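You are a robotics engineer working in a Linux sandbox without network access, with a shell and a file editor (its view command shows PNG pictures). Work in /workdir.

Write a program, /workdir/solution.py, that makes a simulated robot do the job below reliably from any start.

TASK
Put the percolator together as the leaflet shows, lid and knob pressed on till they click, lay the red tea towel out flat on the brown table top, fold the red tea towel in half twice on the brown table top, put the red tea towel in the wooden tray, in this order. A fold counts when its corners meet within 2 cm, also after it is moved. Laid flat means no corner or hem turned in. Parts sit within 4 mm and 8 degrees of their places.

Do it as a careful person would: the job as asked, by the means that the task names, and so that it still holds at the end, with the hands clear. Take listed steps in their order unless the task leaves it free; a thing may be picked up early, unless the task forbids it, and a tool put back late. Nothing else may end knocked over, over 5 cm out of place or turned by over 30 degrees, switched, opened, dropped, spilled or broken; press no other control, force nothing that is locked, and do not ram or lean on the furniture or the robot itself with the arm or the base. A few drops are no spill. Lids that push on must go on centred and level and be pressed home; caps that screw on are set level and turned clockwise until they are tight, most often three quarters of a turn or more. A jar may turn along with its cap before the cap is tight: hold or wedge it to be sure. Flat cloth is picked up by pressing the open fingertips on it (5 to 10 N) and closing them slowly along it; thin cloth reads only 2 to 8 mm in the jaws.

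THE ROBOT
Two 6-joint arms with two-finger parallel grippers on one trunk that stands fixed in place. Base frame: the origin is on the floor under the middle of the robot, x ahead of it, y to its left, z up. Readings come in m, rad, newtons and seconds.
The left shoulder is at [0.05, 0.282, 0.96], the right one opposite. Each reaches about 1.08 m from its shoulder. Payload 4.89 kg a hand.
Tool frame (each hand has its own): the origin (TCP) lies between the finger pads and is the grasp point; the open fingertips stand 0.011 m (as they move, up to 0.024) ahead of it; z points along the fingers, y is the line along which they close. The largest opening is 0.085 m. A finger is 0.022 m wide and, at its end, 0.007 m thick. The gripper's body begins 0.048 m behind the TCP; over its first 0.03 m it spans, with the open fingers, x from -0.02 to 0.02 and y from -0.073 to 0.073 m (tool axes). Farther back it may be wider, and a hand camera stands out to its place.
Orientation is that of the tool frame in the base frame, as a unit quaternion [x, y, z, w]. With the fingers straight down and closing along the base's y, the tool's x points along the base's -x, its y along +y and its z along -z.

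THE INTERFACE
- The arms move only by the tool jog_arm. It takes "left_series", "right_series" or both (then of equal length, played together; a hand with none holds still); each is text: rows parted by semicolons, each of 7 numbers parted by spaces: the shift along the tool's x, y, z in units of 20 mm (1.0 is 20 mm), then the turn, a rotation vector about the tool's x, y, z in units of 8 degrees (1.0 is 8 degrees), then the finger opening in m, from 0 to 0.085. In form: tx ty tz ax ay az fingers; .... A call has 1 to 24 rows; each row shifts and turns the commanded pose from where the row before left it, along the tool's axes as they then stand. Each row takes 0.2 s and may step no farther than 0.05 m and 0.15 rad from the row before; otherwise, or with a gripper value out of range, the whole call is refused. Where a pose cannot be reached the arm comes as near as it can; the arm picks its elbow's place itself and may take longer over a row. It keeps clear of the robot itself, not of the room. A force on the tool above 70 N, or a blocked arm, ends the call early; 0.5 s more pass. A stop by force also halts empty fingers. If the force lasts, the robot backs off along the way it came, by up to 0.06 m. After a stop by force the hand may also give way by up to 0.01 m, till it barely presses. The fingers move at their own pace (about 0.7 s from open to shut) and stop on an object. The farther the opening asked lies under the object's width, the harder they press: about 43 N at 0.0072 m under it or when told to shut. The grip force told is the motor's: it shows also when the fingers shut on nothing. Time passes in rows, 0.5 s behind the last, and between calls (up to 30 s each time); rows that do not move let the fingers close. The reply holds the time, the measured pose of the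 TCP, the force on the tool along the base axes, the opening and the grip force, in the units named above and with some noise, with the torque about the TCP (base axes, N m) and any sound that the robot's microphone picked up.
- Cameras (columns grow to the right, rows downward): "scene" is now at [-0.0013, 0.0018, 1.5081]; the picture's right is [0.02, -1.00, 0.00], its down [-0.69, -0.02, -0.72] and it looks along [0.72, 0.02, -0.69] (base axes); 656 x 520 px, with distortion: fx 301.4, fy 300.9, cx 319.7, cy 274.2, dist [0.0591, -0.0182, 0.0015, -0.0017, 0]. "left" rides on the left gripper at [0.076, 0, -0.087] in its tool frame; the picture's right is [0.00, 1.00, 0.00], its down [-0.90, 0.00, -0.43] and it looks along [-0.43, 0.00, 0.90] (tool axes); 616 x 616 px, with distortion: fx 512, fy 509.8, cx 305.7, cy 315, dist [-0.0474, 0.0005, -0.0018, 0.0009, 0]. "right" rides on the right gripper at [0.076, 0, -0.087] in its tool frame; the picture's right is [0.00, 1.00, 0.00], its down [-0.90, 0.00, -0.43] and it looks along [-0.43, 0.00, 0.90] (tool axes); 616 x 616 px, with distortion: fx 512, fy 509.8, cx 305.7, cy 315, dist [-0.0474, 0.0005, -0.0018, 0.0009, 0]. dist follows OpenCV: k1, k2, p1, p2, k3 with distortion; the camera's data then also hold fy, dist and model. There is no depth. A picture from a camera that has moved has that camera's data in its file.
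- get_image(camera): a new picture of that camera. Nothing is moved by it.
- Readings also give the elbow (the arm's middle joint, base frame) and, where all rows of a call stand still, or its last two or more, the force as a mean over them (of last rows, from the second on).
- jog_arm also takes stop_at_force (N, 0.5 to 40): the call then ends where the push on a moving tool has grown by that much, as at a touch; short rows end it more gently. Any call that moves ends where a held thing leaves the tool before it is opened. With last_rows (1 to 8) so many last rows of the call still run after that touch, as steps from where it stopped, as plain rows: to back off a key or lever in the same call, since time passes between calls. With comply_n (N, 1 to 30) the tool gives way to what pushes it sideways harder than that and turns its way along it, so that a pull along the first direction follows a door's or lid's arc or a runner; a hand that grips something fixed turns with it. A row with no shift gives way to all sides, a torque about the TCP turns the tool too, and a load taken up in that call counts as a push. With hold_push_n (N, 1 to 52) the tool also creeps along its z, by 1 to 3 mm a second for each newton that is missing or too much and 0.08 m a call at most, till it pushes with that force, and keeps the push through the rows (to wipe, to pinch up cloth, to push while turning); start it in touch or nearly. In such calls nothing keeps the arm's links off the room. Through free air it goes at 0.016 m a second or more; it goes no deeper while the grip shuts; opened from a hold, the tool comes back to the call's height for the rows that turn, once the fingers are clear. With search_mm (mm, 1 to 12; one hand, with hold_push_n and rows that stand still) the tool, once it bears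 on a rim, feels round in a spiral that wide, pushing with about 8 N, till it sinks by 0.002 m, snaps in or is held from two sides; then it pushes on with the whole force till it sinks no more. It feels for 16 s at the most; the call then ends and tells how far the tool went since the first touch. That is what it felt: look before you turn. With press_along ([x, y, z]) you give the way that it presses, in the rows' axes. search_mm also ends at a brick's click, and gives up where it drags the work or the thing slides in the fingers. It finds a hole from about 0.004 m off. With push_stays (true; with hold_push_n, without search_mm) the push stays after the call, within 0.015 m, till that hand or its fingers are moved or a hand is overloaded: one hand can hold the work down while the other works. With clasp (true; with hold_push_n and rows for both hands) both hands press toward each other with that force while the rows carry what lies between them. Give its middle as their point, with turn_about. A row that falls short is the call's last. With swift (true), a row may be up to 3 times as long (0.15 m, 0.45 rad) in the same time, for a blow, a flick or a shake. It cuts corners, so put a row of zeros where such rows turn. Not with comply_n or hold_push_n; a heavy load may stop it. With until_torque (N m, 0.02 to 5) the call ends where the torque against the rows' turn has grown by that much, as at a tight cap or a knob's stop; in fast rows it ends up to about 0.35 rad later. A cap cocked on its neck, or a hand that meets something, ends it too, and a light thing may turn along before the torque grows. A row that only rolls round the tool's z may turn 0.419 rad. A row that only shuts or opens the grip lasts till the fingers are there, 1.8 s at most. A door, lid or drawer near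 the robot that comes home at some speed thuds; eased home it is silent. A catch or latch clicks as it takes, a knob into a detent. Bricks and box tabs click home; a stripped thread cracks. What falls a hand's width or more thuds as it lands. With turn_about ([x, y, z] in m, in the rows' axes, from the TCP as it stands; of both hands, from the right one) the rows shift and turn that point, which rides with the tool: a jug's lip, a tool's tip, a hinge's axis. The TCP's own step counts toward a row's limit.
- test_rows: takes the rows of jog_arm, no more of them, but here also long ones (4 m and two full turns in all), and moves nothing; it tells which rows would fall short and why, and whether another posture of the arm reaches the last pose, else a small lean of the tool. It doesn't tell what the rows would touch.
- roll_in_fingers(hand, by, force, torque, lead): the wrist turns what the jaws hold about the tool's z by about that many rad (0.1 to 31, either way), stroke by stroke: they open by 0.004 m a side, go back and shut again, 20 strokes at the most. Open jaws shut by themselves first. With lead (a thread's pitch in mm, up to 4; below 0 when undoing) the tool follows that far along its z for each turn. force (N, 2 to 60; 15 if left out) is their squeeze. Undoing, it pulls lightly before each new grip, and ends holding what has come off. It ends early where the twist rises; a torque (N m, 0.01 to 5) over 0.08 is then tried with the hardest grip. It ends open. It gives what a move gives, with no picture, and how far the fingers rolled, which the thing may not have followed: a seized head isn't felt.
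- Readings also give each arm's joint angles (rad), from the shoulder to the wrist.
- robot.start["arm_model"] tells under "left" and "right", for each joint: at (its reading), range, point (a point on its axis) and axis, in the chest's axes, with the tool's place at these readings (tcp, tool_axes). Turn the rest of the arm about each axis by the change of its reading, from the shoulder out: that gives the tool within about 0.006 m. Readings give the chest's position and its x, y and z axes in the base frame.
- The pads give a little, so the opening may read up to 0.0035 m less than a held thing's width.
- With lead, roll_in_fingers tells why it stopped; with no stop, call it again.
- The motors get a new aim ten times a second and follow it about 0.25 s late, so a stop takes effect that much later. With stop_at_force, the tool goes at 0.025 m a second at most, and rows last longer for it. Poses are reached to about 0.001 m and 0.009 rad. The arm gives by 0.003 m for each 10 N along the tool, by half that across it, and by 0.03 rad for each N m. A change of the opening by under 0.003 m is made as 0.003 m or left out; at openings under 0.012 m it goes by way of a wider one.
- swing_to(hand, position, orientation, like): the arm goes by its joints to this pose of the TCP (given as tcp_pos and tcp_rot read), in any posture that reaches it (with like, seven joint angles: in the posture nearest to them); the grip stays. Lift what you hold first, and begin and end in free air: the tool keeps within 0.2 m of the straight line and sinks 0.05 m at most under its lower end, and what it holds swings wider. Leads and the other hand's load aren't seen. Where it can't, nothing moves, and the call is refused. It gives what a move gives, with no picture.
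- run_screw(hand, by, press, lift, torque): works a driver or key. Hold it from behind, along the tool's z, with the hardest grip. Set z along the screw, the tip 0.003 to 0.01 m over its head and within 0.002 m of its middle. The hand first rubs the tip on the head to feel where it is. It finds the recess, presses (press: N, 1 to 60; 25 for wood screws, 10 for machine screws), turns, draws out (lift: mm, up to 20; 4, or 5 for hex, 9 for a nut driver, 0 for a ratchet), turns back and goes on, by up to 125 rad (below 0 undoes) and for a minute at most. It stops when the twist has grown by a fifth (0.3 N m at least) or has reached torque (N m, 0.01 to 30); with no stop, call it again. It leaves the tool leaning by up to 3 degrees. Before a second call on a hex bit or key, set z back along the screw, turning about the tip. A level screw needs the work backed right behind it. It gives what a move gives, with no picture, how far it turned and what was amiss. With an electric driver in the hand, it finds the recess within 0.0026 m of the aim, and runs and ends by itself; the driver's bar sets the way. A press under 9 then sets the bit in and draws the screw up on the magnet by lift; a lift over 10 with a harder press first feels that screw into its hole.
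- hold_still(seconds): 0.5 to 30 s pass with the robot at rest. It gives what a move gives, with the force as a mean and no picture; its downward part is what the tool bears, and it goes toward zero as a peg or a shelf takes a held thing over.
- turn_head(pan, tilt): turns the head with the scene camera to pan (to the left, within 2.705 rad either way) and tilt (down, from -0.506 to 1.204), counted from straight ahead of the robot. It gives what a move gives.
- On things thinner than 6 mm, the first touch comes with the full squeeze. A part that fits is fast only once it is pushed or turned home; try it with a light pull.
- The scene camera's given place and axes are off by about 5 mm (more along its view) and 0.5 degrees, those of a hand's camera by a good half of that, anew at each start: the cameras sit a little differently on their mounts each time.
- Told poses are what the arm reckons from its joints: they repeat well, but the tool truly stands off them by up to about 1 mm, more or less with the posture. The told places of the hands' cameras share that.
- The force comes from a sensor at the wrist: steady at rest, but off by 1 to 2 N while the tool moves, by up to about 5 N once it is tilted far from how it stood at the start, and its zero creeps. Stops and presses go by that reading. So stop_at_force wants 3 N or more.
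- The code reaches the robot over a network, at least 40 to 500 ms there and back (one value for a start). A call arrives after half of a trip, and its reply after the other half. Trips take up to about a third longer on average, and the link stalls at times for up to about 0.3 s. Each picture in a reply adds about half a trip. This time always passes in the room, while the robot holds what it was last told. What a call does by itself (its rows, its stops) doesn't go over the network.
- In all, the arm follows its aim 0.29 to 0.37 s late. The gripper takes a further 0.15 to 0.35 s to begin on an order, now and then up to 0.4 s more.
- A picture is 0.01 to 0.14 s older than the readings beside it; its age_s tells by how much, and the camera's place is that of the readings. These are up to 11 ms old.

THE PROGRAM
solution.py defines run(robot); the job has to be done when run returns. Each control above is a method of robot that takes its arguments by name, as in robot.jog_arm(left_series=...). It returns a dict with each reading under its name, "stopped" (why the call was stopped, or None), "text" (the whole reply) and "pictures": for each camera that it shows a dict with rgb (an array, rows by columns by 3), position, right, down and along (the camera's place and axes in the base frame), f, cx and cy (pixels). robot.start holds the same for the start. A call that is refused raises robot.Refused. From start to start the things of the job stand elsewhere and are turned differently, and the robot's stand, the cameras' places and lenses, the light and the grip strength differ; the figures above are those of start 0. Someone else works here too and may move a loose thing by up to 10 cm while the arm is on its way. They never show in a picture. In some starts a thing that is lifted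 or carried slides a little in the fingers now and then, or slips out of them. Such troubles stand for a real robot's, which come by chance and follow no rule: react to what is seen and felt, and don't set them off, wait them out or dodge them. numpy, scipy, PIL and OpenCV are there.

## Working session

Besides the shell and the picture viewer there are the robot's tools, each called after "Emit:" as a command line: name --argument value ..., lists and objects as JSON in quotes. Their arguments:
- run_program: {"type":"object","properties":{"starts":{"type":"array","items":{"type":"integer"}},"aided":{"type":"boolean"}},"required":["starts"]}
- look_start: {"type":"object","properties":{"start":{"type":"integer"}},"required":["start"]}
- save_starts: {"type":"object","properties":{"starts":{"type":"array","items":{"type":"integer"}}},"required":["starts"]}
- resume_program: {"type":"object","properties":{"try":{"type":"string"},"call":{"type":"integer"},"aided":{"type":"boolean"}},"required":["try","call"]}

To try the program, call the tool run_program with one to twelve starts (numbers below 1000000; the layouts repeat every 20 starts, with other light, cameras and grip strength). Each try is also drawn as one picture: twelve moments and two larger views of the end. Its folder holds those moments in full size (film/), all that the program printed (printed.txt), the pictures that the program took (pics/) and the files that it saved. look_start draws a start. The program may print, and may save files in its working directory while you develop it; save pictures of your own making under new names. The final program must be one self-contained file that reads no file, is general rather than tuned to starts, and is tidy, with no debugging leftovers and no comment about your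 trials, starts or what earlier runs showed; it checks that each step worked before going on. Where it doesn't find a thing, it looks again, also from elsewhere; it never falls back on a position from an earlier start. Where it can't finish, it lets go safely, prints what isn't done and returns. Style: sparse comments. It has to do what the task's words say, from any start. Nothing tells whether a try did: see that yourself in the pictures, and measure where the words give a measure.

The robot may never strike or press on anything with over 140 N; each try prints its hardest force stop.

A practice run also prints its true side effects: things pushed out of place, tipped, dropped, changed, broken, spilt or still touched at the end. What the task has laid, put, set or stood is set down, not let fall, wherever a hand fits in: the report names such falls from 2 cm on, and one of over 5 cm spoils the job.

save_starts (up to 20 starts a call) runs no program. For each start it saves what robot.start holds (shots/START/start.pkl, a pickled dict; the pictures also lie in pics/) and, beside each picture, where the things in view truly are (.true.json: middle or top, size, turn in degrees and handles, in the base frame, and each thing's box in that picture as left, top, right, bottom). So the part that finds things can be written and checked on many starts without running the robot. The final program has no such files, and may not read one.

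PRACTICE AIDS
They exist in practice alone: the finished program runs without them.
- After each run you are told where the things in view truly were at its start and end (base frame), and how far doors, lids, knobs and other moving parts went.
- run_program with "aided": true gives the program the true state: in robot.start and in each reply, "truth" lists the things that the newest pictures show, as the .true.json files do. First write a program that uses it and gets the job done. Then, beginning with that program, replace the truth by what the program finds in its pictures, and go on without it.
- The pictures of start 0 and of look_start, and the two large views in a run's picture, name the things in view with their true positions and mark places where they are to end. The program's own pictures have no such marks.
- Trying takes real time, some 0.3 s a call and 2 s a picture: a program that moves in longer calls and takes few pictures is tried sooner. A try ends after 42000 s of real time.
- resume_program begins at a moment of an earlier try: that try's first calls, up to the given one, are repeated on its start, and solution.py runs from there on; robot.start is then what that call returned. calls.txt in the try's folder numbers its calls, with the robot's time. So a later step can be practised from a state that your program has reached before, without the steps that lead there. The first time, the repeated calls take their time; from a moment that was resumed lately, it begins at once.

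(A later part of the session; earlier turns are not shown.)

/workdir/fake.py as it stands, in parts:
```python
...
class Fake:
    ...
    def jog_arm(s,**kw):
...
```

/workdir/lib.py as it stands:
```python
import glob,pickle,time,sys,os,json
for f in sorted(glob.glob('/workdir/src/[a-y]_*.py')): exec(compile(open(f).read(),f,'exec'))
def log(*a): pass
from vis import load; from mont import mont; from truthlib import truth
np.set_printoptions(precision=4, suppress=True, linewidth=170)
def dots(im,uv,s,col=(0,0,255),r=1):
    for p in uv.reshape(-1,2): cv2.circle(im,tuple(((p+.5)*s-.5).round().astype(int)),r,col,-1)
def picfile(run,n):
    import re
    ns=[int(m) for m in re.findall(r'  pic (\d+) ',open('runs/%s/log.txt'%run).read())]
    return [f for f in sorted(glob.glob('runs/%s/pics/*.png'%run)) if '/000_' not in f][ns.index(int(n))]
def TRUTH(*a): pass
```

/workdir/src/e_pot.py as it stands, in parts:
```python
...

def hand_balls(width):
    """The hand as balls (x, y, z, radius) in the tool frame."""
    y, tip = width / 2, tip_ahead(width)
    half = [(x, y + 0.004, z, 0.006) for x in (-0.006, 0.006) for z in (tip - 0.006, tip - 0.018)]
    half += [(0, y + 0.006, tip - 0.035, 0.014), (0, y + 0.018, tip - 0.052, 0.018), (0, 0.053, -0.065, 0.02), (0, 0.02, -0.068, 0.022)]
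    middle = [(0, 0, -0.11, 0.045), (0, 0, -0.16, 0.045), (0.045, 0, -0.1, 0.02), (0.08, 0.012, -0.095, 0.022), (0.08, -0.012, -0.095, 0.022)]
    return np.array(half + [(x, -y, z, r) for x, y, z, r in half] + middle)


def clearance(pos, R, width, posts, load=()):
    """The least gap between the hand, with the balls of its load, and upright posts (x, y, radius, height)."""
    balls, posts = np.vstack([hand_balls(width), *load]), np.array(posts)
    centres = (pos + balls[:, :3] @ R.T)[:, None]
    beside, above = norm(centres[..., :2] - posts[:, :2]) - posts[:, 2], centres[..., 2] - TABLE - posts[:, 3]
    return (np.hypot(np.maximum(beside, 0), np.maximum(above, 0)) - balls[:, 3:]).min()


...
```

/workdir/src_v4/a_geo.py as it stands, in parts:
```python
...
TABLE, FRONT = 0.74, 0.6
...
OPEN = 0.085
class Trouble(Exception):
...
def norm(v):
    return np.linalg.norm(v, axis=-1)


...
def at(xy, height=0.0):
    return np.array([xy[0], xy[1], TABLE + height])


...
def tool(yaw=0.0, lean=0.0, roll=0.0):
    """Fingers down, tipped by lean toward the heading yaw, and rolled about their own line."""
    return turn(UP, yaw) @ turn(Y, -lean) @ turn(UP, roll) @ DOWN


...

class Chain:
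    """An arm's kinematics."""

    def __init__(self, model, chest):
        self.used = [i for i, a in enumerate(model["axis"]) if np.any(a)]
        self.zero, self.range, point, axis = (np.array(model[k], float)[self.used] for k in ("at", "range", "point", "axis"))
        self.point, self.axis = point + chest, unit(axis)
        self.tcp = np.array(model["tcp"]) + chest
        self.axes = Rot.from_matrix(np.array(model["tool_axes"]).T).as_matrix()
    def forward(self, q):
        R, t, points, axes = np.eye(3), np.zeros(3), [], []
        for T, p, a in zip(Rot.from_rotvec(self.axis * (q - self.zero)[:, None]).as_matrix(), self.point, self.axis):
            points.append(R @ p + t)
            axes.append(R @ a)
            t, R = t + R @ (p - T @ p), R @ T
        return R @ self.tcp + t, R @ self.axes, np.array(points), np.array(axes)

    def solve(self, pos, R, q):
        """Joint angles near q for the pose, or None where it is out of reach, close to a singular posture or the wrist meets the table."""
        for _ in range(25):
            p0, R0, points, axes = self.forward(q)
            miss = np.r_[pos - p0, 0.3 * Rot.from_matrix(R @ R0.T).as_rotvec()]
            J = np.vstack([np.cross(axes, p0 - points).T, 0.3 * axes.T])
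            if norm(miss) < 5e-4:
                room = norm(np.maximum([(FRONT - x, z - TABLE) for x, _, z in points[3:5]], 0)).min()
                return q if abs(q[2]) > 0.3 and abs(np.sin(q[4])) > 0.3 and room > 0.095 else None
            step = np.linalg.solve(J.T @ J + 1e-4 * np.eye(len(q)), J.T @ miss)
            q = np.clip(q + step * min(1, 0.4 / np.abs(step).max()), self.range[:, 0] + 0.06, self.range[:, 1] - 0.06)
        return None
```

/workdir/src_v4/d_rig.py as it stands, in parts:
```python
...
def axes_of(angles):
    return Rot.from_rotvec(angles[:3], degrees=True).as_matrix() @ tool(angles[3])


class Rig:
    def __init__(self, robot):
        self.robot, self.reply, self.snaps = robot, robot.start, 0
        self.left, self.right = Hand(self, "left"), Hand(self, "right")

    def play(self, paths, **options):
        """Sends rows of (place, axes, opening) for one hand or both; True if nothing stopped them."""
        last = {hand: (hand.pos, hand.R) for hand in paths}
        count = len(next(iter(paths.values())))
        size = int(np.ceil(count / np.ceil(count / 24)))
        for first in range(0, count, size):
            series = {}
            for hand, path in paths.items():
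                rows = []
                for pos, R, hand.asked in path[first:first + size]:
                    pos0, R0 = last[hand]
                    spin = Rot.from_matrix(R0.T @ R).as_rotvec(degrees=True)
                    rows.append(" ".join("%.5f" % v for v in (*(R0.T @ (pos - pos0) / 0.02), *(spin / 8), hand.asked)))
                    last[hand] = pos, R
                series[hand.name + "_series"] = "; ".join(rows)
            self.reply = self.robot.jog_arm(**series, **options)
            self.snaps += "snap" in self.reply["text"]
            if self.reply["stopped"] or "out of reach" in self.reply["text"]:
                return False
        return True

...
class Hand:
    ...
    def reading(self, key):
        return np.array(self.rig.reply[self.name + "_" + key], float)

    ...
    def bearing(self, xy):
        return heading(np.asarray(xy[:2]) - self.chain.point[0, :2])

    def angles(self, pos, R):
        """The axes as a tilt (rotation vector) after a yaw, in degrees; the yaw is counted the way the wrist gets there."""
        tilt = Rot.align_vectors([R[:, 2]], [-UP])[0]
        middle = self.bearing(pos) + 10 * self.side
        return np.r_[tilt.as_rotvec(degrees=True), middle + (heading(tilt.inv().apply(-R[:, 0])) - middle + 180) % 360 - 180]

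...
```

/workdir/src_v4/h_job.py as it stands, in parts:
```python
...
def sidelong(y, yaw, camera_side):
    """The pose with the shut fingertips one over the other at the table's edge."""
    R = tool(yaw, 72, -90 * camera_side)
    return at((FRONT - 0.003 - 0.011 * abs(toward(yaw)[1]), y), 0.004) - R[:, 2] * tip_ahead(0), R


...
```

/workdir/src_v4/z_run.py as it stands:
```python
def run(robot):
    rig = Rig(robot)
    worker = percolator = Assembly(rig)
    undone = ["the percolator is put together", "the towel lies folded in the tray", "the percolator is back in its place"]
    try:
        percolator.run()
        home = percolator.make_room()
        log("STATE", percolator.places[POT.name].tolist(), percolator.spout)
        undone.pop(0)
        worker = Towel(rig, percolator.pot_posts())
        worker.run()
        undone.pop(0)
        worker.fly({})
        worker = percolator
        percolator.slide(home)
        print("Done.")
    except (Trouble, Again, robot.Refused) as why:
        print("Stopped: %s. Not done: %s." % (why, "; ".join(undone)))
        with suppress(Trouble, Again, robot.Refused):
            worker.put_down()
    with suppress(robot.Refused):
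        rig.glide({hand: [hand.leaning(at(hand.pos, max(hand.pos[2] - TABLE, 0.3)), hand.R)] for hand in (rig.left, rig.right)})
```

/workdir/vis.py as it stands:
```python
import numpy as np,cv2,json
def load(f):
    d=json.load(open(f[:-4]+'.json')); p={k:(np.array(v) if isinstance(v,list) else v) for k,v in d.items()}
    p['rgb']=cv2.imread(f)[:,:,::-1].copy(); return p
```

```bash
cd /workdir; cat > t74.py <<'E'
exec(open('lib.py').read())
import re
st=pickle.load(open('shots/3/start.pkl','rb'))
class RB: start=st
rig=Rig(RB()); h=rig.right; c=h.chain
def gap(q,w=OPEN):
    p,R,pts,ax=c.forward(np.array(q))
    b=hand_balls(w); C=p+b[:,:3]@R.T
    d=norm(C[:,None]-np.linspace(pts[2],pts[3],40)).min(1)-b[:,3]
    room = norm(np.maximum([(FRONT - x, z - TABLE) for x, _, z in pts[3:5]], 0)).min()
    return d.min(),room,pts[3]
def chain(poses):
    q=h.reading('joint angles')[c.used]; out=[]
    for pos,R in poses:
        roll=h.side*(h.angles(pos,R)[3]-h.bearing(pos))-10
        q=c.solve(pos,R,np.r_[q[:5],np.radians(roll)])
        if q is None: return None
        out.append(gap(q))
    return out
for f in sorted(glob.glob('runs/0[56]*/log.txt')):
    for l in open(f):
        if ' right [' in l:
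            v=[np.array(x.split(),float) for x in re.findall(r'\[([^\]]*)\]',l)]
            s=f[5:19]
            for p,a in((v[0],v[1]),(v[2],v[3])):
                R=axes_of(a); o=chain([(p,R),(p-0.045*R[:,2],R)])
                s+=' | lean %3d yaw %4d x %.2f '%(norm(a[:3]),a[3],p[0])+('None' if o is None else 'gap %3d %3d room %3d'%(o[0][0]*1e3,o[1][0]*1e3,o[0][1]*1e3))
            print(s)
E
python3 t74.py
```

```text
054_start1029/ | lean  47 yaw  -32 x 0.69 gap 161 160 room 253 | lean  40 yaw  135 x 0.67 gap 151 151 room 272
058_start238/l | lean  31 yaw -163 x 0.72 gap 153 154 room 206 | lean  66 yaw    0 x 0.74 gap 147 147 room 151
058_start241/l | lean  35 yaw  -86 x 0.66 gap 162 161 room 259 | lean  66 yaw    0 x 0.74 gap 147 147 room 154
058_start241/l | lean  32 yaw -137 x 0.66 gap 164 164 room 248 | lean  66 yaw    0 x 0.74 gap 147 147 room 151
058_start249/l | lean  36 yaw  -63 x 0.72 gap 157 157 room 268 | lean  66 yaw    0 x 0.71 gap 146 146 room 177
058_start249/l | lean   2 yaw  -30 x 0.80 gap 137 137 room 283 | lean   0 yaw  135 x 0.71 gap 136 136 room 277
058_start249/l | lean  31 yaw  130 x 0.66 gap 110 109 room 226 | lean  66 yaw    0 x 0.71 gap 146 146 room 176
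059_start250/l | lean  49 yaw   59 x 0.67 gap  88  90 room 246 | lean  40 yaw -135 x 0.67 gap 106 107 room 262
059_start250/l | lean  27 yaw -136 x 0.66 gap 159 160 room 250 | lean  66 yaw    0 x 0.66 gap 139 137 room 207
059_start250/l | lean  48 yaw   20 x 0.68 gap 115 113 room 254 | lean  40 yaw -135 x 0.67 gap 106 107 room 262
059_start250/l | lean  47 yaw   -1 x 0.62 gap 129 130 room 260 | lean  40 yaw -135 x 0.67 gap 106 107 room 261
059_start250/l | lean  33 yaw -131 x 0.65 gap 164 165 room 249 | lean  66 yaw    0 x 0.66 gap 139 137 room 207
059_start251/l | lean  69 yaw -120 x 0.90 gap 183 183 room 117 | lean  30 yaw   90 x 0.79 gap 162 162 room 254
059_start251/l | lean  36 yaw  -86 x 0.79 gap 165 165 room 245 | lean  66 yaw    0 x 0.77 gap 147 147 room 133
059_start252/l | lean  49 yaw  -59 x 0.80 gap 166 165 room 242 | lean  40 yaw -135 x 0.66 gap 106 107 room 272
059_start252/l | lean  25 yaw -136 x 0.65 gap 157 158 room 270 | lean  66 yaw    0 x 0.69 gap 141 139 room 175
059_start252/l | lean  49 yaw  -64 x 0.71 gap 162 161 room 251 | lean  40 yaw -135 x 0.66 gap 106 107 room 272
059_start252/l | lean  24 yaw -134 x 0.65 gap 157 157 room 267 | lean  66 yaw    0 x 0.69 gap 141 139 room 175
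059_start254/l | lean  49 yaw  -83 x 0.86 gap 172 172 room 224 | lean  40 yaw -135 x 0.66 gap 106 107 room 272
059_start254/l | lean  24 yaw -135 x 0.65 gap 157 157 room 268 | lean  66 yaw    0 x 0.66 gap 111 107 room 164
059_start254/l | lean  48 yaw  -31 x 0.68 gap 159 158 room 253 | lean  40 yaw -135 x 0.66 gap 106 107 room 272
059_start254/l | lean  24 yaw -135 x 0.65 gap 157 157 room 268 | lean  66 yaw    0 x 0.66 gap 111 107 room 164
059_start255/l | lean  49 yaw  -83 x 0.67 gap 174 173 room 210 | lean  40 yaw  -90 x 0.67 gap  95  96 room 230
059_start255/l | lean  19 yaw   21 x 0.68 gap 129 129 room 290 | lean  40 yaw  -90 x 0.67 gap  95  96 room 229
059_start256/l | lean  84 yaw    0 x 0.63 gap  83  75 room 158 | lean  14 yaw -135 x 0.70 gap 148 148 room 249
059_start256/l | lean  32 yaw -135 x 0.69 gap 162 162 room 225 | lean  66 yaw    0 x 0.65 gap 139 138 room 228
059_start257/l | lean  50 yaw -167 x 0.89 gap 148 148 room 100 | lean  40 yaw  135 x 0.67 gap 160 160 room 263
059_start257/l | lean  60 yaw -125 x 0.85 gap 179 179 room 101 | lean  66 yaw -150 x 0.66 gap 153 152 room 183
059_start257/l | lean  48 yaw  -23 x 0.68 gap 154 153 room 257 | lean  40 yaw  135 x 0.67 gap 160 160 room 263
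059_start257/l | lean  34 yaw  132 x 0.65 gap 102 102 room 222 | lean  66 yaw    0 x 0.66 gap 112 108 room 175
059_start263/l | lean  49 yaw  -83 x 0.90 gap 173 172 room 219 | lean  40 yaw -135 x 0.66 gap 115 116 room 281
059_start263/l | lean  24 yaw -136 x 0.65 gap 152 152 room 256 | lean  66 yaw    0 x 0.69 gap 121 118 room 161
059_start263/l | lean  49 yaw  -35 x 0.71 gap 157 156 room 253 | lean  40 yaw -135 x 0.66 gap 115 116 room 281
059_start263/l | lean  24 yaw -135 x 0.65 gap 152 152 room 259 | lean  66 yaw    0 x 0.69 gap 121 118 room 161
059_start266/l | lean  50 yaw  -95 x 0.90 gap 174 174 room 207 | lean  40 yaw  -90 x 0.67 gap  99  99 room 257
059_start266/l | lean  16 yaw  -89 x 0.67 gap 144 144 room 255 | lean  78 yaw    0 x 0.66 gap  94  87 room 148
059_start266/l | lean  48 yaw   87 x 0.67 gap  64  67 room 233 | lean  40 yaw  -90 x 0.67 gap  99  99 room 257
059_start266/l | lean  16 yaw  -89 x 0.67 gap 145 145 room 256 | lean  78 yaw    0 x 0.66 gap  94  87 room 148
060_start260/l | lean  50 yaw -167 x 0.91 gap 149 150 room 100 | lean  40 yaw -135 x 0.67 gap 118 119 room 272
060_start260/l | lean  23 yaw -136 x 0.65 gap 149 150 room 240 | lean  66 yaw    0 x 0.66 gap 110 106 room 167
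060_start260/l | lean  50 yaw   77 x 0.67 gap  68  70 room 235 | lean  40 yaw -135 x 0.67 gap 118 119 room 272
060_start260/l | lean  24 yaw -132 x 0.65 gap 151 151 room 242 | lean  66 yaw    0 x 0.66 gap 110 106 room 167
060_start261/l | lean  49 yaw   59 x 0.69 gap  81  83 room 243 | lean  40 yaw  -90 x 0.67 gap  96  97 room 236
060_start261/l | lean  33 yaw  -85 x 0.67 gap 160 161 room 232 | lean  66 yaw    0 x 0.65 gap 117 112 room 195
060_start261/l | lean  45 yaw  -16 x 0.69 gap 148 148 room 263 | lean  40 yaw  -90 x 0.67 gap  96  97 room 236
060_start261/l | lean  33 yaw  -97 x 0.69 gap 156 156 room 278 | lean  66 yaw    0 x 0.65 gap 117 112 room 198
060_start264/l | lean  49 yaw  -83 x 0.69 gap 175 175 room 184 | lean  40 yaw  135 x 0.67 gap 156 155 room 268
060_start264/l | lean  24 yaw  133 x 0.65 gap 115 115 room 246 | lean  66 yaw    0 x 0.66 gap 120 116 room 203
060_start264/l | lean  46 yaw  -19 x 0.68 gap 149 148 room 262 | lean  40 yaw  135 x 0.67 gap 156 155 room 269
060_start264/l | lean  23 yaw  137 x 0.65 gap 117 117 room 248 | lean  66 yaw    0 x 0.66 gap 120 116 room 203
060_start268/l | lean  50 yaw  119 x 0.88 gap  85  84 room 163 | lean  40 yaw  -90 x 0.67 gap  99 100 room 247
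060_start268/l | lean  24 yaw  -85 x 0.66 gap 158 158 room 253 | lean  66 yaw    0 x 0.66 gap 110 106 room 167
060_start268/l | lean  50 yaw   72 x 0.68 gap  70  73 room 237 | lean  40 yaw  -90 x 0.67 gap  99 100 room 247
060_start268/l | lean  24 yaw  -87 x 0.67 gap 158 158 room 252 | lean  66 yaw    0 x 0.66 gap 110 106 room 167
060_start270/l | lean  49 yaw   59 x 0.67 gap  88  90 room 246 | lean  40 yaw -135 x 0.67 gap 106 107 room 262
060_start270/l | lean  24 yaw -136 x 0.66 gap 156 156 room 258 | lean  66 yaw    0 x 0.66 gap 139 137 room 207
060_start270/l | lean  45 yaw    5 x 0.69 gap 126 126 room 263 | lean  40 yaw -135 x 0.67 gap 106 107 room 261
060_start270/l | lean  24 yaw -143 x 0.65 gap 155 155 room 260 | lean  66 yaw    0 x 0.66 gap 139 137 room 207
060_start270/l | lean  24 yaw  -93 x 0.62 gap 155 155 room 279 | lean  66 yaw    0 x 0.66 gap 139 137 room 207
060_start273/l | lean  49 yaw  -35 x 0.70 gap 155 154 room 252 | lean  40 yaw -135 x 0.67 gap 110 111 room 266
060_start273/l | lean  23 yaw -139 x 0.65 gap 154 154 room 255 | lean  66 yaw    0 x 0.66 gap 127 123 room 208
060_start273/l | lean  46 yaw   42 x 0.68 gap  97  99 room 254 | lean  40 yaw -135 x 0.67 gap 110 111 room 266
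060_start273/l | lean  24 yaw -130 x 0.65 gap 156 156 room 255 | lean  66 yaw    0 x 0.66 gap 127 123 room 208
060_start275/l | lean  49 yaw  -83 x 0.67 gap 174 173 room 210 | lean  40 yaw  135 x 0.73 gap 156 156 room 268
060_start275/l | lean  26 yaw  132 x 0.71 gap 125 125 room 218 | lean  66 yaw    0 x 0.65 gap 120 116 room 203
060_start275/l | lean  48 yaw  -36 x 0.68 gap 157 156 room 252 | lean  40 yaw  135 x 0.73 gap 156 156 room 268
060_start275/l | lean  26 yaw  134 x 0.71 gap 126 126 room 217 | lean  66 yaw    0 x 0.65 gap 120 116 room 203
060_start277/l | lean  50 yaw -167 x 0.89 gap 148 148 room 100 | lean  40 yaw  135 x 0.67 gap 160 160 room 263
060_start277/l | lean  23 yaw  136 x 0.65 gap 114 113 room 241 | lean  66 yaw    0 x 0.66 gap 112 108 room 175
060_start277/l | lean  47 yaw  -21 x 0.68 gap 153 152 room 258 | lean  40 yaw  135 x 0.67 gap 160 160 room 263
060_start277/l | lean  24 yaw  131 x 0.65 gap 113 112 room 244 | lean  66 yaw    0 x 0.66 gap 112 108 room 175
065_start1048/ | lean  48 yaw   46 x 0.75 gap  74  76 room 257 | lean  79 yaw  -30 x 0.66 gap  64  57 room 129
065_start1048/ | lean  49 yaw  -87 x 0.80 gap 171 170 room 244 | lean  79 yaw  -30 x 0.66 gap  64  57 room 129
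066_start300/l | lean  49 yaw  -35 x 0.67 gap 166 165 room 245 | lean  85 yaw  -30 x 0.65 gap  51  44 room 102
066_start300/l | lean  49 yaw   47 x 0.72 gap  82  85 room 262 | lean  85 yaw  -30 x 0.65 gap  55  46 room 131
066_start301/l | lean  49 yaw  -83 x 0.73 gap 175 175 room 189 | lean  85 yaw    0 x 0.65 gap  86  78 room 154
066_start301/l | lean  46 yaw  -67 x 0.72 gap 172 171 room 226 | lean  79 yaw  -30 x 0.66 gap  69  60 room 153
066_start301/l | lean  49 yaw  -66 x 0.71 gap 173 173 room 217 | lean  79 yaw  -30 x 0.66 gap  69  60 room 153
066_start301/l | lean  50 yaw  -95 x 0.93 gap 175 174 room 220 | lean  85 yaw    0 x 0.65 gap  85  76 room 146
066_start302/l | lean  50 yaw   95 x 0.73 gap  56  57 room 223 | lean  85 yaw    0 x 0.65 gap  86  78 room 154
066_start302/l | lean  46 yaw  -49 x 0.68 gap 166 165 room 249 | lean  79 yaw  -30 x 0.66 gap  62  59 room 107
066_start302/l | lean  49 yaw  -71 x 0.77 gap 167 166 room 258 | lean  85 yaw   30 x 0.65 gap 160 161 room 170
066_start302/l | lean  37 yaw -160 x 0.70 gap 155 156 room 219 | lean  65 yaw    0 x 0.66 gap 133 130 room 206
066_start303/l | lean  49 yaw  -47 x 0.71 gap 168 168 room 240 | lean  85 yaw  -30 x 0.65 gap  51  44 room 112
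066_start304/l | lean  24 yaw  -57 x 0.65 gap 155 155 room 282 | lean  66 yaw    0 x 0.69 gap 124 121 room 170
066_start304/l | lean  50 yaw  107 x 0.78 gap  60  58 room 206 | lean  85 yaw  -30 x 0.65 gap  55  46 room 131
066_start304/l | lean  47 yaw  -39 x 0.71 gap 155 154 room 258 | lean  79 yaw   30 x 0.66 gap 152 152 room 171
066_start304/l | lean  50 yaw  -95 x 0.92 gap 175 175 room 218 | lean  85 yaw  -30 x 0.65 gap  55  46 room 131
066_start305/l | lean  50 yaw  107 x 0.78 gap  64  61 room 200 | lean  85 yaw  -30 x 0.65 gap  51  44 room 102
066_start306/l | lean  49 yaw  -23 x 0.68 gap 148 148 room 257 | lean  85 yaw    0 x 0.65 gap  85  76 room 147
066_start306/l | lean  51 yaw  179 x 0.67 gap 114 113 room 170 | lean  79 yaw   30 x 0.66 gap 155 156 room 172
066_start306/l | lean  49 yaw  -59 x 0.74 gap 161 160 room 265 | lean  85 yaw  -30 x 0.65 gap  58  48 room 139
066_start306/l | lean  36 yaw  149 x 0.69 gap 116 116 room 213 | lean  65 yaw  -30 x 0.66 gap  90  87 room 160
066_start307/l | lean  49 yaw  -83 x 0.88 gap 172 171 room 229 | lean  85 yaw  -30 x 0.65 gap  60  50 room 147
066_start307/l | lean  47 yaw   63 x 0.64 gap  64  66 room 235 | lean  79 yaw   30 x 0.66 gap 163 164 room 178
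066_start307/l | lean  49 yaw  -59 x 0.76 gap 166 165 room 259 | lean  85 yaw  -30 x 0.65 gap  58  48 room 139
066_start307/l | lean  37 yaw  144 x 0.69 gap 113 112 room 211 | lean  65 yaw    0 x 0.66 gap 122 119 room 201
```

```bash
cd /workdir; cat vis.py | head -30; cat > t75.py <<'E'
exec(open('lib.py').read())
st=pickle.load(open('shots/3/start.pkl','rb'))
class RB: start=st
rig=Rig(RB())
def gap(h,pos,R):
    c=h.chain; q=h.reading('joint angles')[c.used]
    roll=h.side*(h.angles(pos,R)[3]-h.bearing(pos))-10
    q=c.solve(pos,R,np.r_[q[:5],np.radians(roll)])
    if q is None: return None
    p,R,pts,ax=c.forward(np.array(q))
    b=hand_balls(OPEN); C=p+b[:,:3]@R.T
    return round(1000*(norm(C[:,None]-np.linspace(pts[2],pts[3],40)).min(1)-b[:,3]).min())
L,Rr=rig.left,rig.right
for name,h,yaw,cs,ys in(('fold L',L,-22,1,(0.0,0.1,0.15)),('fold R',Rr,22,-1,(-0.05,-0.15,-0.2)),('stow',L,-33,-1,(-0.05,0.03,0.08))):
    for y in ys:
        pos,R=sidelong(y,yaw,cs)
        print(name,y,[gap(h,pos+np.array(o),R) for o in((0,0,0),(-0.06,0,0),(-0.06,0,0.06),(-0.06,0,0.12),(-0.06,0,0.22))])
for h in (L,Rr):
  for lean in (0,20,30,35,45):
    g=[gap(h,at((x,y),z),tool(a,lean,r)) for x in(0.63,0.75,0.9) for y in(-0.2,0,0.2) for z in(0.02,0.25) for a in range(-180,180,45) for r in (0,90,180,-90)]
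    g=np.array([v for v in g if v is not None]); print(h.name,lean,len(g),g.min(),(g<70).mean().round(3))
E
python3 t75.py
```

```text
import numpy as np,cv2,json
def load(f):
    d=json.load(open(f[:-4]+'.json')); p={k:(np.array(v) if isinstance(v,list) else v) for k,v in d.items()}
    p['rgb']=cv2.imread(f)[:,:,::-1].copy(); return p
fold L 0.0 [114, 103, 108, 113, 121]
fold L 0.1 [119, None, 112, 119, 132]
fold L 0.15 [123, None, None, 124, 139]
fold R -0.05 [116, 105, 109, 115, 126]
fold R -0.15 [123, None, None, 124, 139]
fold R -0.2 [None, None, None, None, 147]
stow -0.05 [128, 119, 123, 127, 134]
stow 0.03 [132, 122, 126, 131, 142]
stow 0.08 [135, None, 129, 135, 147]
left 0 360 136 0.0
left 20 366 110 0.0
left 30 342 91 0.0
left 35 343 82 0.0
left 45 326 63 0.04
right 0 360 136 0.0
right 20 366 110 0.0
right 30 342 91 0.0
right 35 343 82 0.0
right 45 326 63 0.04
```

```bash
cd /workdir; python3 - <<'E'
import re
a=open('src/a_geo.py').read(); e=open('src/e_pot.py').read(); d=open('src/d_rig.py').read(); h=open('src/h_job.py').read()
i=e.index('def hand_balls'); j=e.index('def clearance')
balls=e[i:j]; e=e[:i]+e[j:]
new=balls+'''def is_roomy(pos, R, elbow, *wrist):
    """Whether the hand keeps off its own forearm, and the wrist off the table."""
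    balls = hand_balls(OPEN)
    off_forearm = norm((pos + balls[:, :3] @ R.T)[:, None] - np.linspace(elbow, wrist[0], 20)) - balls[:, 3:]
    off_table = norm(np.maximum([(FRONT - x, z - TABLE) for x, _, z in wrist], 0))
    return off_forearm.min() > 0.07 and off_table.min() > 0.095


'''
a=a.replace('class Chain:',new+'class Chain:')
a=a.replace('''close to a singular posture or the wrist meets the table."""''','''close to a singular posture or cramped."""''')
a=a.replace('''                room = norm(np.maximum([(FRONT - x, z - TABLE) for x, _, z in points[3:5]], 0)).min()
                return q if abs(q[2]) > 0.3 and abs(np.sin(q[4])) > 0.3 and room > 0.095 else None
''','''                return q if abs(q[2]) > 0.3 and abs(np.sin(q[4])) > 0.3 and is_roomy(pos, R, *points[2:5]) else None
''')
d=d.replace("self.robot, self.reply, self.snaps = robot, robot.start, 0","self.robot, self.reply, self.snaps, self.guard = robot, robot.start, 0, {}")
d=d.replace('''            self.reply = self.robot.jog_arm(**series, **options)
            self.snaps += "snap" in self.reply["text"]
''','''            self.reply = self.robot.jog_arm(**series, **(options or self.guard))
            self.snaps += "snap" in self.reply["text"]
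            # After an unforeseen collision, the arms only move slowly and stop at a touch.
            if not options and any(word in (self.reply["stopped"] or "") for word in ("force", "blocked")):
                self.guard = {"stop_at_force": 8}
                raise Trouble("the arm ran into something")
''')
h=h.replace("    with suppress(robot.Refused):\n        rig.glide","    with suppress(Trouble, robot.Refused):\n        rig.glide")
for f,s in(('a_geo',a),('e_pot',e),('d_rig',d),('h_job',h)): open('src/%s.py'%f,'w').write(s)
E
diff -r src src_v4 | head -150; grep -v -E "pic|hardest" runs/066_start305/log.txt | cut -c1-220 | sed -n '22,110p'
```

```text
diff -r src/a_geo.py src_v4/a_geo.py
75,91d74
< def hand_balls(width):
<     """The hand as balls (x, y, z, radius) in the tool frame."""
<     y, tip = width / 2, tip_ahead(width)
<     half = [(x, y + 0.004, z, 0.006) for x in (-0.006, 0.006) for z in (tip - 0.006, tip - 0.018)]
<     half += [(0, y + 0.006, tip - 0.035, 0.014), (0, y + 0.018, tip - 0.052, 0.018), (0, 0.053, -0.065, 0.02), (0, 0.02, -0.068, 0.022)]
<     middle = [(0, 0, -0.11, 0.045), (0, 0, -0.16, 0.045), (0.045, 0, -0.1, 0.02), (0.08, 0.012, -0.095, 0.022), (0.08, -0.012, -0.095, 0.022)]
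<     return np.array(half + [(x, -y, z, r) for x, y, z, r in half] + middle)
< 
< 
< def is_roomy(pos, R, elbow, *wrist):
<     """Whether the hand keeps off its own forearm, and the wrist off the table."""
<     balls = hand_balls(OPEN)
<     off_forearm = norm((pos + balls[:, :3] @ R.T)[:, None] - np.linspace(elbow, wrist[0], 20)) - balls[:, 3:]
<     off_table = norm(np.maximum([(FRONT - x, z - TABLE) for x, _, z in wrist], 0))
<     return off_forearm.min() > 0.07 and off_table.min() > 0.095
< 
< 
111c94
<         """Joint angles near q for the pose, or None where it is out of reach, close to a singular posture or cramped."""
---
>         """Joint angles near q for the pose, or None where it is out of reach, close to a singular posture or the wrist meets the table."""
117c100,101
<                 return q if abs(q[2]) > 0.3 and abs(np.sin(q[4])) > 0.3 and is_roomy(pos, R, *points[2:5]) else None
---
>                 room = norm(np.maximum([(FRONT - x, z - TABLE) for x, _, z in points[3:5]], 0)).min()
>                 return q if abs(q[2]) > 0.3 and abs(np.sin(q[4])) > 0.3 and room > 0.095 else None
diff -r src/c_parts.py src_v4/c_parts.py
24,25d23
< UPTURNED_DISC = DISC._replace(radius=0.008, rings=[(0.0297, 0.0137, 1, ALL), (0.0044, 0.014, -1, ALL)], paint=(0.026, 0.014), least=0.82)
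< UPTURNED_LID = LID._replace(radius=0.009, rings=[(0.0447, 0.021, 0, ALL), (0.0353, 0.029, -1, ALL)], paint=(0.03, 0.026), least=0.7)
40c38
<     return [[FALLEN_STEM], [BASKET, barrel], [UPTURNED_DISC, DISC], [UPTURNED_LID, LID], knob][PARTS.index(shape)]
---
>     return {STEM.name: [FALLEN_STEM], BASKET.name: [BASKET, barrel], KNOB.name: knob}.get(shape.name, [shape])
diff -r src/d_rig.py src_v4/d_rig.py
11c11
<         self.robot, self.reply, self.snaps, self.guard = robot, robot.start, 0, {}
---
>         self.robot, self.reply, self.snaps = robot, robot.start, 0
29c29
<             self.reply = self.robot.jog_arm(**series, **(options or self.guard))
---
>             self.reply = self.robot.jog_arm(**series, **options)
31,34d30
<             # After an unforeseen collision, the arms only move slowly and stop at a touch.
<             if not options and any(word in (self.reply["stopped"] or "") for word in ("force", "blocked")):
<                 self.guard = {"stop_at_force": 8}
<                 raise Trouble("the arm ran into something")
diff -r src/e_pot.py src_v4/e_pot.py
14c14
< # For righting a part: the tilt at which it lies or from which it settles upright, and its grips as (height on the axis, width, roll)
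---
> # For the parts that can tip over: the tilt at which they lie, and their grips as (height on the axis, width, roll of the hand)
16d15
<           DISC.name: (50, [(-0.003, 0.06, 0)]), LID.name: (50, [(-0.006, 0.077, 0)]),
19a19,27
> def hand_balls(width):
>     """The hand as balls (x, y, z, radius) in the tool frame."""
>     y, tip = width / 2, tip_ahead(width)
>     half = [(x, y + 0.004, z, 0.006) for x in (-0.006, 0.006) for z in (tip - 0.006, tip - 0.018)]
>     half += [(0, y + 0.006, tip - 0.035, 0.014), (0, y + 0.018, tip - 0.052, 0.018), (0, 0.053, -0.065, 0.02), (0, 0.02, -0.068, 0.022)]
>     middle = [(0, 0, -0.11, 0.045), (0, 0, -0.16, 0.045), (0.045, 0, -0.1, 0.02), (0.08, 0.012, -0.095, 0.022), (0.08, -0.012, -0.095, 0.022)]
>     return np.array(half + [(x, -y, z, r) for x, y, z, r in half] + middle)
> 
> 
125,126d132
<         elif look is UPTURNED_DISC or look is UPTURNED_LID:
<             found = other_end(shape, found)
207c213
<             if room > max(0.03, shape.radius + 0.001) and line[-1, 0] > FRONT + 0.03 and -0.45 < line[-1, 1] < -0.1:
---
>             if room > 0.03 and line[-1, 0] > FRONT + 0.03 and -0.45 < line[-1, 1] < -0.1:
225,226c231
<         standing = self.free_places(shape, 0, (0, 30, -30))
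<         lying = self.free_places(shape, tilt, (0, 30, -30) if tilt < 90 else (180, 135, -135, 90, -90))
---
>         standing, lying = self.free_places(shape, 0, (0, 30, -30)), self.free_places(shape, tilt, (180, 135, -135, 90, -90))
264,265c269
<         opening = min(width + 0.02, OPEN)
<         self.swing(grasp - 0.045 * R[:, 2], R, opening)
---
>         self.swing(grasp - 0.045 * R[:, 2], R, width + 0.02)
278c282
<         hand.grip(opening)
---
>         hand.grip(width + 0.02)
372c376
<             if self.fallen and self.fallen.axis[2] < 0.8:
---
>             if self.fallen and self.fallen.axis[2] < 0.8 and job.shape.name in TIPPED:
392c396
<             hand.grip(min(hand.width + 0.012, OPEN))
---
>             hand.grip(hand.width + 0.012)
 41.0 FITTED basket {'centre': [0.889, -0.171, 0.824], 'tilt': 0, 'foot_top_z': [0.805, 0.843]}
 43.2 fallen? [ 0.7784 -0.1242  0.7458] [-0.0426 -0.0553  0.9976] 0.89
 48.3 examine spreader disc [ 0.7746 -0.123   0.7407] [-0.0036 -0.0873  0.9962] 5 0.32 {'centre': [0.778, -0.124, 0.747], 'tilt': 0, 'foot_top_z': [0.74, 0.754]}
 48.3 examine spreader disc [ 0.7789 -0.125   0.7407] [-0.009  -0.0227  0.9997] 1 0.83 {'centre': [0.778, -0.124, 0.747], 'tilt': 0, 'foot_top_z': [0.74, 0.754]}
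 48.3 EMULATE
 48.3 right [ 0.775  -0.113   0.7671] [-47.5573 -15.4943   0.     107.9746] [ 0.6543 -0.1409  0.7609] [-42.5    -73.6122   0.     -30.    ] [ 0.67   -0.15    0.7612] [ 0.6124 -0.3536  0.7071]
 65.1 down [0.4376 0.1779 0.3329] [ 1.5  0.8 -1.5]
 66.5 across [(array([ 0.7754, -0.1128,  0.7675]), 16.1, array([ 2.,  1., -1.]))] {'own_corners': [[0.742, 0.189, 0.741], [0.839, 0.172, 0.741], [0.982, 0.119, 0.741], [0.779, 0.081, 0.741]], 'lies_open': 0.25, 'top_z': 
 66.5 height 0.10487876727164754
 71.8   !! 44 ['stopped in row 14 (right hand): the held thing left the tool; the commanded pose is now the measured one']
 79.8 INVERTED spreader disc {'centre': [0.86, 0.027, 0.748], 'tilt': 2, 'foot_top_z': [0.74, 0.756]}
 83.5 locate spreader disc 0.02 [0. 0. 0.] 0.0
 87.4 fallen? [0.8608 0.0253 0.7444] [-0.0251 -0.0949  0.9952] 0.85
 92.8 examine spreader disc [0.8573 0.028  0.7407] [ 0.0209 -0.0825  0.9964] 5 0.32 {'centre': [0.86, 0.027, 0.748], 'tilt': 2, 'foot_top_z': [0.74, 0.756]}
 92.8 examine spreader disc [0.8618 0.0267 0.7421] [-0.0278 -0.0493  0.9984] 3 0.86 {'centre': [0.86, 0.027, 0.748], 'tilt': 2, 'foot_top_z': [0.74, 0.756]}
 98.3 locate spreader disc 0.02 [0.8623 0.0268 0.7399] 0.41
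102.2   !! 63 ['right hand out of reach, approached as far as the arm can: row 5 (row 5: joint 3 at its end (1 is at the shoulder); short by 0.019 m and 0.105 rad)']
102.2 fallen? [0.8603 0.0257 0.7448] [0.042  0.0333 0.9986] 0.75
107.4 examine spreader disc [0.8567 0.0254 0.7403] [0.0332 0.0247 0.9991] 2 0.3 {'centre': [0.86, 0.027, 0.748], 'tilt': 2, 'foot_top_z': [0.74, 0.756]}
107.4 examine spreader disc [0.8616 0.0267 0.742 ] [-0.0309 -0.0554  0.998 ] 4 0.82 {'centre': [0.86, 0.027, 0.748], 'tilt': 2, 'foot_top_z': [0.74, 0.756]}
113.0 locate spreader disc 0.02 [0.8621 0.0269 0.7399] 0.43
116.8   !! 72 ['right hand out of reach, approached as far as the arm can: row 5 (row 5: joint 3 at its end (1 is at the shoulder); short by 0.019 m and 0.105 rad)']
116.8 fallen? [0.8623 0.026  0.7401] [-0.  0.  1.] 0.7
122.2 examine spreader disc [0.8575 0.0253 0.7402] [0.0012 0.031  0.9995] 2 0.33 {'centre': [0.86, 0.027, 0.748], 'tilt': 2, 'foot_top_z': [0.74, 0.756]}
122.2 examine spreader disc [0.8616 0.0266 0.7415] [-0.0021 -0.0421  0.9991] 2 0.8 {'centre': [0.86, 0.027, 0.748], 'tilt': 2, 'foot_top_z': [0.74, 0.756]}
127.7 locate spreader disc 0.02 [0.8618 0.0267 0.74  ] 0.43
131.4   !! 81 ['right hand out of reach, approached as far as the arm can: row 5 (row 5: joint 3 at its end (1 is at the shoulder); short by 0.019 m and 0.105 rad)']
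131.4 fallen? [0.8618 0.0257 0.7429] [-0.0378  0.0305  0.9988] 0.75
136.7 examine spreader disc [0.8572 0.0246 0.7404] [0.0067 0.0478 0.9988] 3 0.24 {'centre': [0.86, 0.027, 0.748], 'tilt': 2, 'foot_top_z': [0.74, 0.756]}
136.7 examine spreader disc [0.8612 0.0267 0.7414] [ 0.004  -0.0449  0.999 ] 3 0.76 {'centre': [0.86, 0.027, 0.748], 'tilt': 2, 'foot_top_z': [0.74, 0.756]}
142.3 locate spreader disc 0.02 [0.8621 0.0268 0.74  ] 0.41
146.0   !! 90 ['right hand out of reach, approached as far as the arm can: row 5 (row 5: joint 3 at its end (1 is at the shoulder); short by 0.019 m and 0.105 rad)']
146.0 fallen? [0.8619 0.0273 0.7428] [-0.0388 -0.0851  0.9956] 0.82
151.2 examine spreader disc [0.857  0.0255 0.7403] [0.0136 0.0342 0.9993] 2 0.3 {'centre': [0.86, 0.027, 0.748], 'tilt': 2, 'foot_top_z': [0.74, 0.756]}
151.2 examine spreader disc [0.8611 0.0267 0.7416] [ 0.0184 -0.0429  0.9989] 3 0.66 {'centre': [0.86, 0.027, 0.748], 'tilt': 2, 'foot_top_z': [0.74, 0.756]}
156.6 locate spreader disc 0.02 [0.8623 0.0268 0.74  ] 0.42
160.5   !! 99 ['right hand out of reach, approached as far as the arm can: row 5 (row 5: joint 3 at its end (1 is at the shoulder); short by 0.019 m and 0.105 rad)']
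160.5 fallen? [0.8608 0.0254 0.7451] [-0.0222  0.037   0.9991] 0.81
166.0 examine spreader disc [0.8571 0.028  0.7407] [ 0.0159 -0.0853  0.9962] 5 0.32 {'centre': [0.86, 0.027, 0.748], 'tilt': 2, 'foot_top_z': [0.74, 0.756]}
166.0 examine spreader disc [0.8615 0.026  0.7418] [-0.0351 -0.0079  0.9994] 2 0.79 {'centre': [0.86, 0.027, 0.748], 'tilt': 2, 'foot_top_z': [0.74, 0.756]}
171.6 locate spreader disc 0.02 [0.8622 0.0269 0.74  ] 0.42
175.5   !! 108 ['right hand out of reach, approached as far as the arm can: row 5 (row 5: joint 3 at its end (1 is at the shoulder); short by 0.019 m and 0.105 rad)']
175.5 fallen? [0.8613 0.0274 0.7428] [ 0.0194 -0.0926  0.9955] 0.72
180.6 examine spreader disc [0.8571 0.0256 0.7403] [0.0139 0.0223 0.9997] 2 0.32 {'centre': [0.86, 0.027, 0.748], 'tilt': 2, 'foot_top_z': [0.74, 0.756]}
180.6 examine spreader disc [0.862  0.0259 0.7413] [-0.0376  0.0061  0.9993] 2 0.74 {'centre': [0.86, 0.027, 0.748], 'tilt': 2, 'foot_top_z': [0.74, 0.756]}
186.1 locate spreader disc 0.02 [0.8622 0.0269 0.74  ] 0.42
189.9   !! 117 ['right hand out of reach, approached as far as the arm can: row 5 (row 5: joint 3 at its end (1 is at the shoulder); short by 0.019 m and 0.105 rad)']
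189.9 fallen? [0.861  0.0273 0.7435] [ 0.0033 -0.0914  0.9958] 0.79
195.1 examine spreader disc [0.8574 0.0245 0.7405] [0.0151 0.0605 0.9981] 4 0.21 {'centre': [0.86, 0.027, 0.748], 'tilt': 2, 'foot_top_z': [0.74, 0.756]}
195.1 examine spreader disc [0.8617 0.026  0.7415] [-0.0249  0.0104  0.9996] 2 0.74 {'centre': [0.86, 0.027, 0.748], 'tilt': 2, 'foot_top_z': [0.74, 0.756]}
200.4 locate spreader disc 0.02 [0.8621 0.0267 0.7399] 0.38
204.0   !! 126 ['right hand out of reach, approached as far as the arm can: row 5 (row 5: joint 3 at its end (1 is at the shoulder); short by 0.019 m and 0.105 rad)']
204.0 fallen? [0.8615 0.0257 0.7411] [-0.001   0.035   0.9994] 0.75
209.2 examine spreader disc [0.8572 0.0255 0.7403] [0.0252 0.0319 0.9992] 2 0.28 {'centre': [0.86, 0.027, 0.748], 'tilt': 2, 'foot_top_z': [0.74, 0.756]}
209.2 examine spreader disc [0.861  0.0269 0.7422] [ 0.0158 -0.0711  0.9973] 4 0.66 {'centre': [0.86, 0.027, 0.748], 'tilt': 2, 'foot_top_z': [0.74, 0.756]}
214.4 locate spreader disc 0.02 [0.8623 0.0268 0.74  ] 0.41
218.2   !! 135 ['right hand out of reach, approached as far as the arm can: row 5 (row 5: joint 3 at its end (1 is at the shoulder); short by 0.017 m and 0.087 rad)']
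218.2 fallen? [0.8607 0.0266 0.7454] [-0.0119 -0.0625  0.998 ] 0.9
223.2 examine spreader disc [0.857  0.0256 0.7403] [0.0228 0.0213 0.9995] 2 0.31 {'centre': [0.86, 0.027, 0.748], 'tilt': 2, 'foot_top_z': [0.74, 0.756]}
223.2 examine spreader disc [0.8616 0.0266 0.7415] [-0.0118 -0.0462  0.9989] 3 0.78 {'centre': [0.86, 0.027, 0.748], 'tilt': 2, 'foot_top_z': [0.74, 0.756]}
228.3 locate spreader disc 0.02 [0.8621 0.0269 0.74  ] 0.44
232.0   !! 144 ['right hand out of reach, approached as far as the arm can: row 5 (row 5: joint 3 at its end (1 is at the shoulder); short by 0.019 m and 0.105 rad)']
232.0 fallen? [0.861  0.0268 0.7424] [ 0.0176 -0.0676  0.9976] 0.8
237.3 examine spreader disc [0.8577 0.0249 0.7404] [-0.0068  0.0536  0.9985] 3 0.28 {'centre': [0.86, 0.027, 0.748], 'tilt': 2, 'foot_top_z': [0.74, 0.756]}
237.3 examine spreader disc [0.862  0.0263 0.7421] [-0.0565 -0.0208  0.9982] 3 0.79 {'centre': [0.86, 0.027, 0.748], 'tilt': 2, 'foot_top_z': [0.74, 0.756]}
242.7 locate spreader disc 0.02 [0.8623 0.0267 0.7399] 0.44
246.6   !! 153 ['right hand out of reach, approached as far as the arm can: row 5 (row 5: joint 3 at its end (1 is at the shoulder); short by 0.019 m and 0.105 rad)']
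246.6 fallen? [0.8612 0.0252 0.745 ] [-0.0332  0.0484  0.9983] 0.79
251.7 examine spreader disc [0.8568 0.0278 0.7406] [ 0.0319 -0.0711  0.997 ] 4 0.3 {'centre': [0.86, 0.027, 0.748], 'tilt': 2, 'foot_top_z': [0.74, 0.756]}
251.7 examine spreader disc [0.8611 0.0268 0.7433] [-0.0427 -0.0719  0.9965] 5 0.85 {'centre': [0.86, 0.027, 0.748], 'tilt': 2, 'foot_top_z': [0.74, 0.756]}
251.7 STOP Trouble('the spreader disc is not in its place')
```

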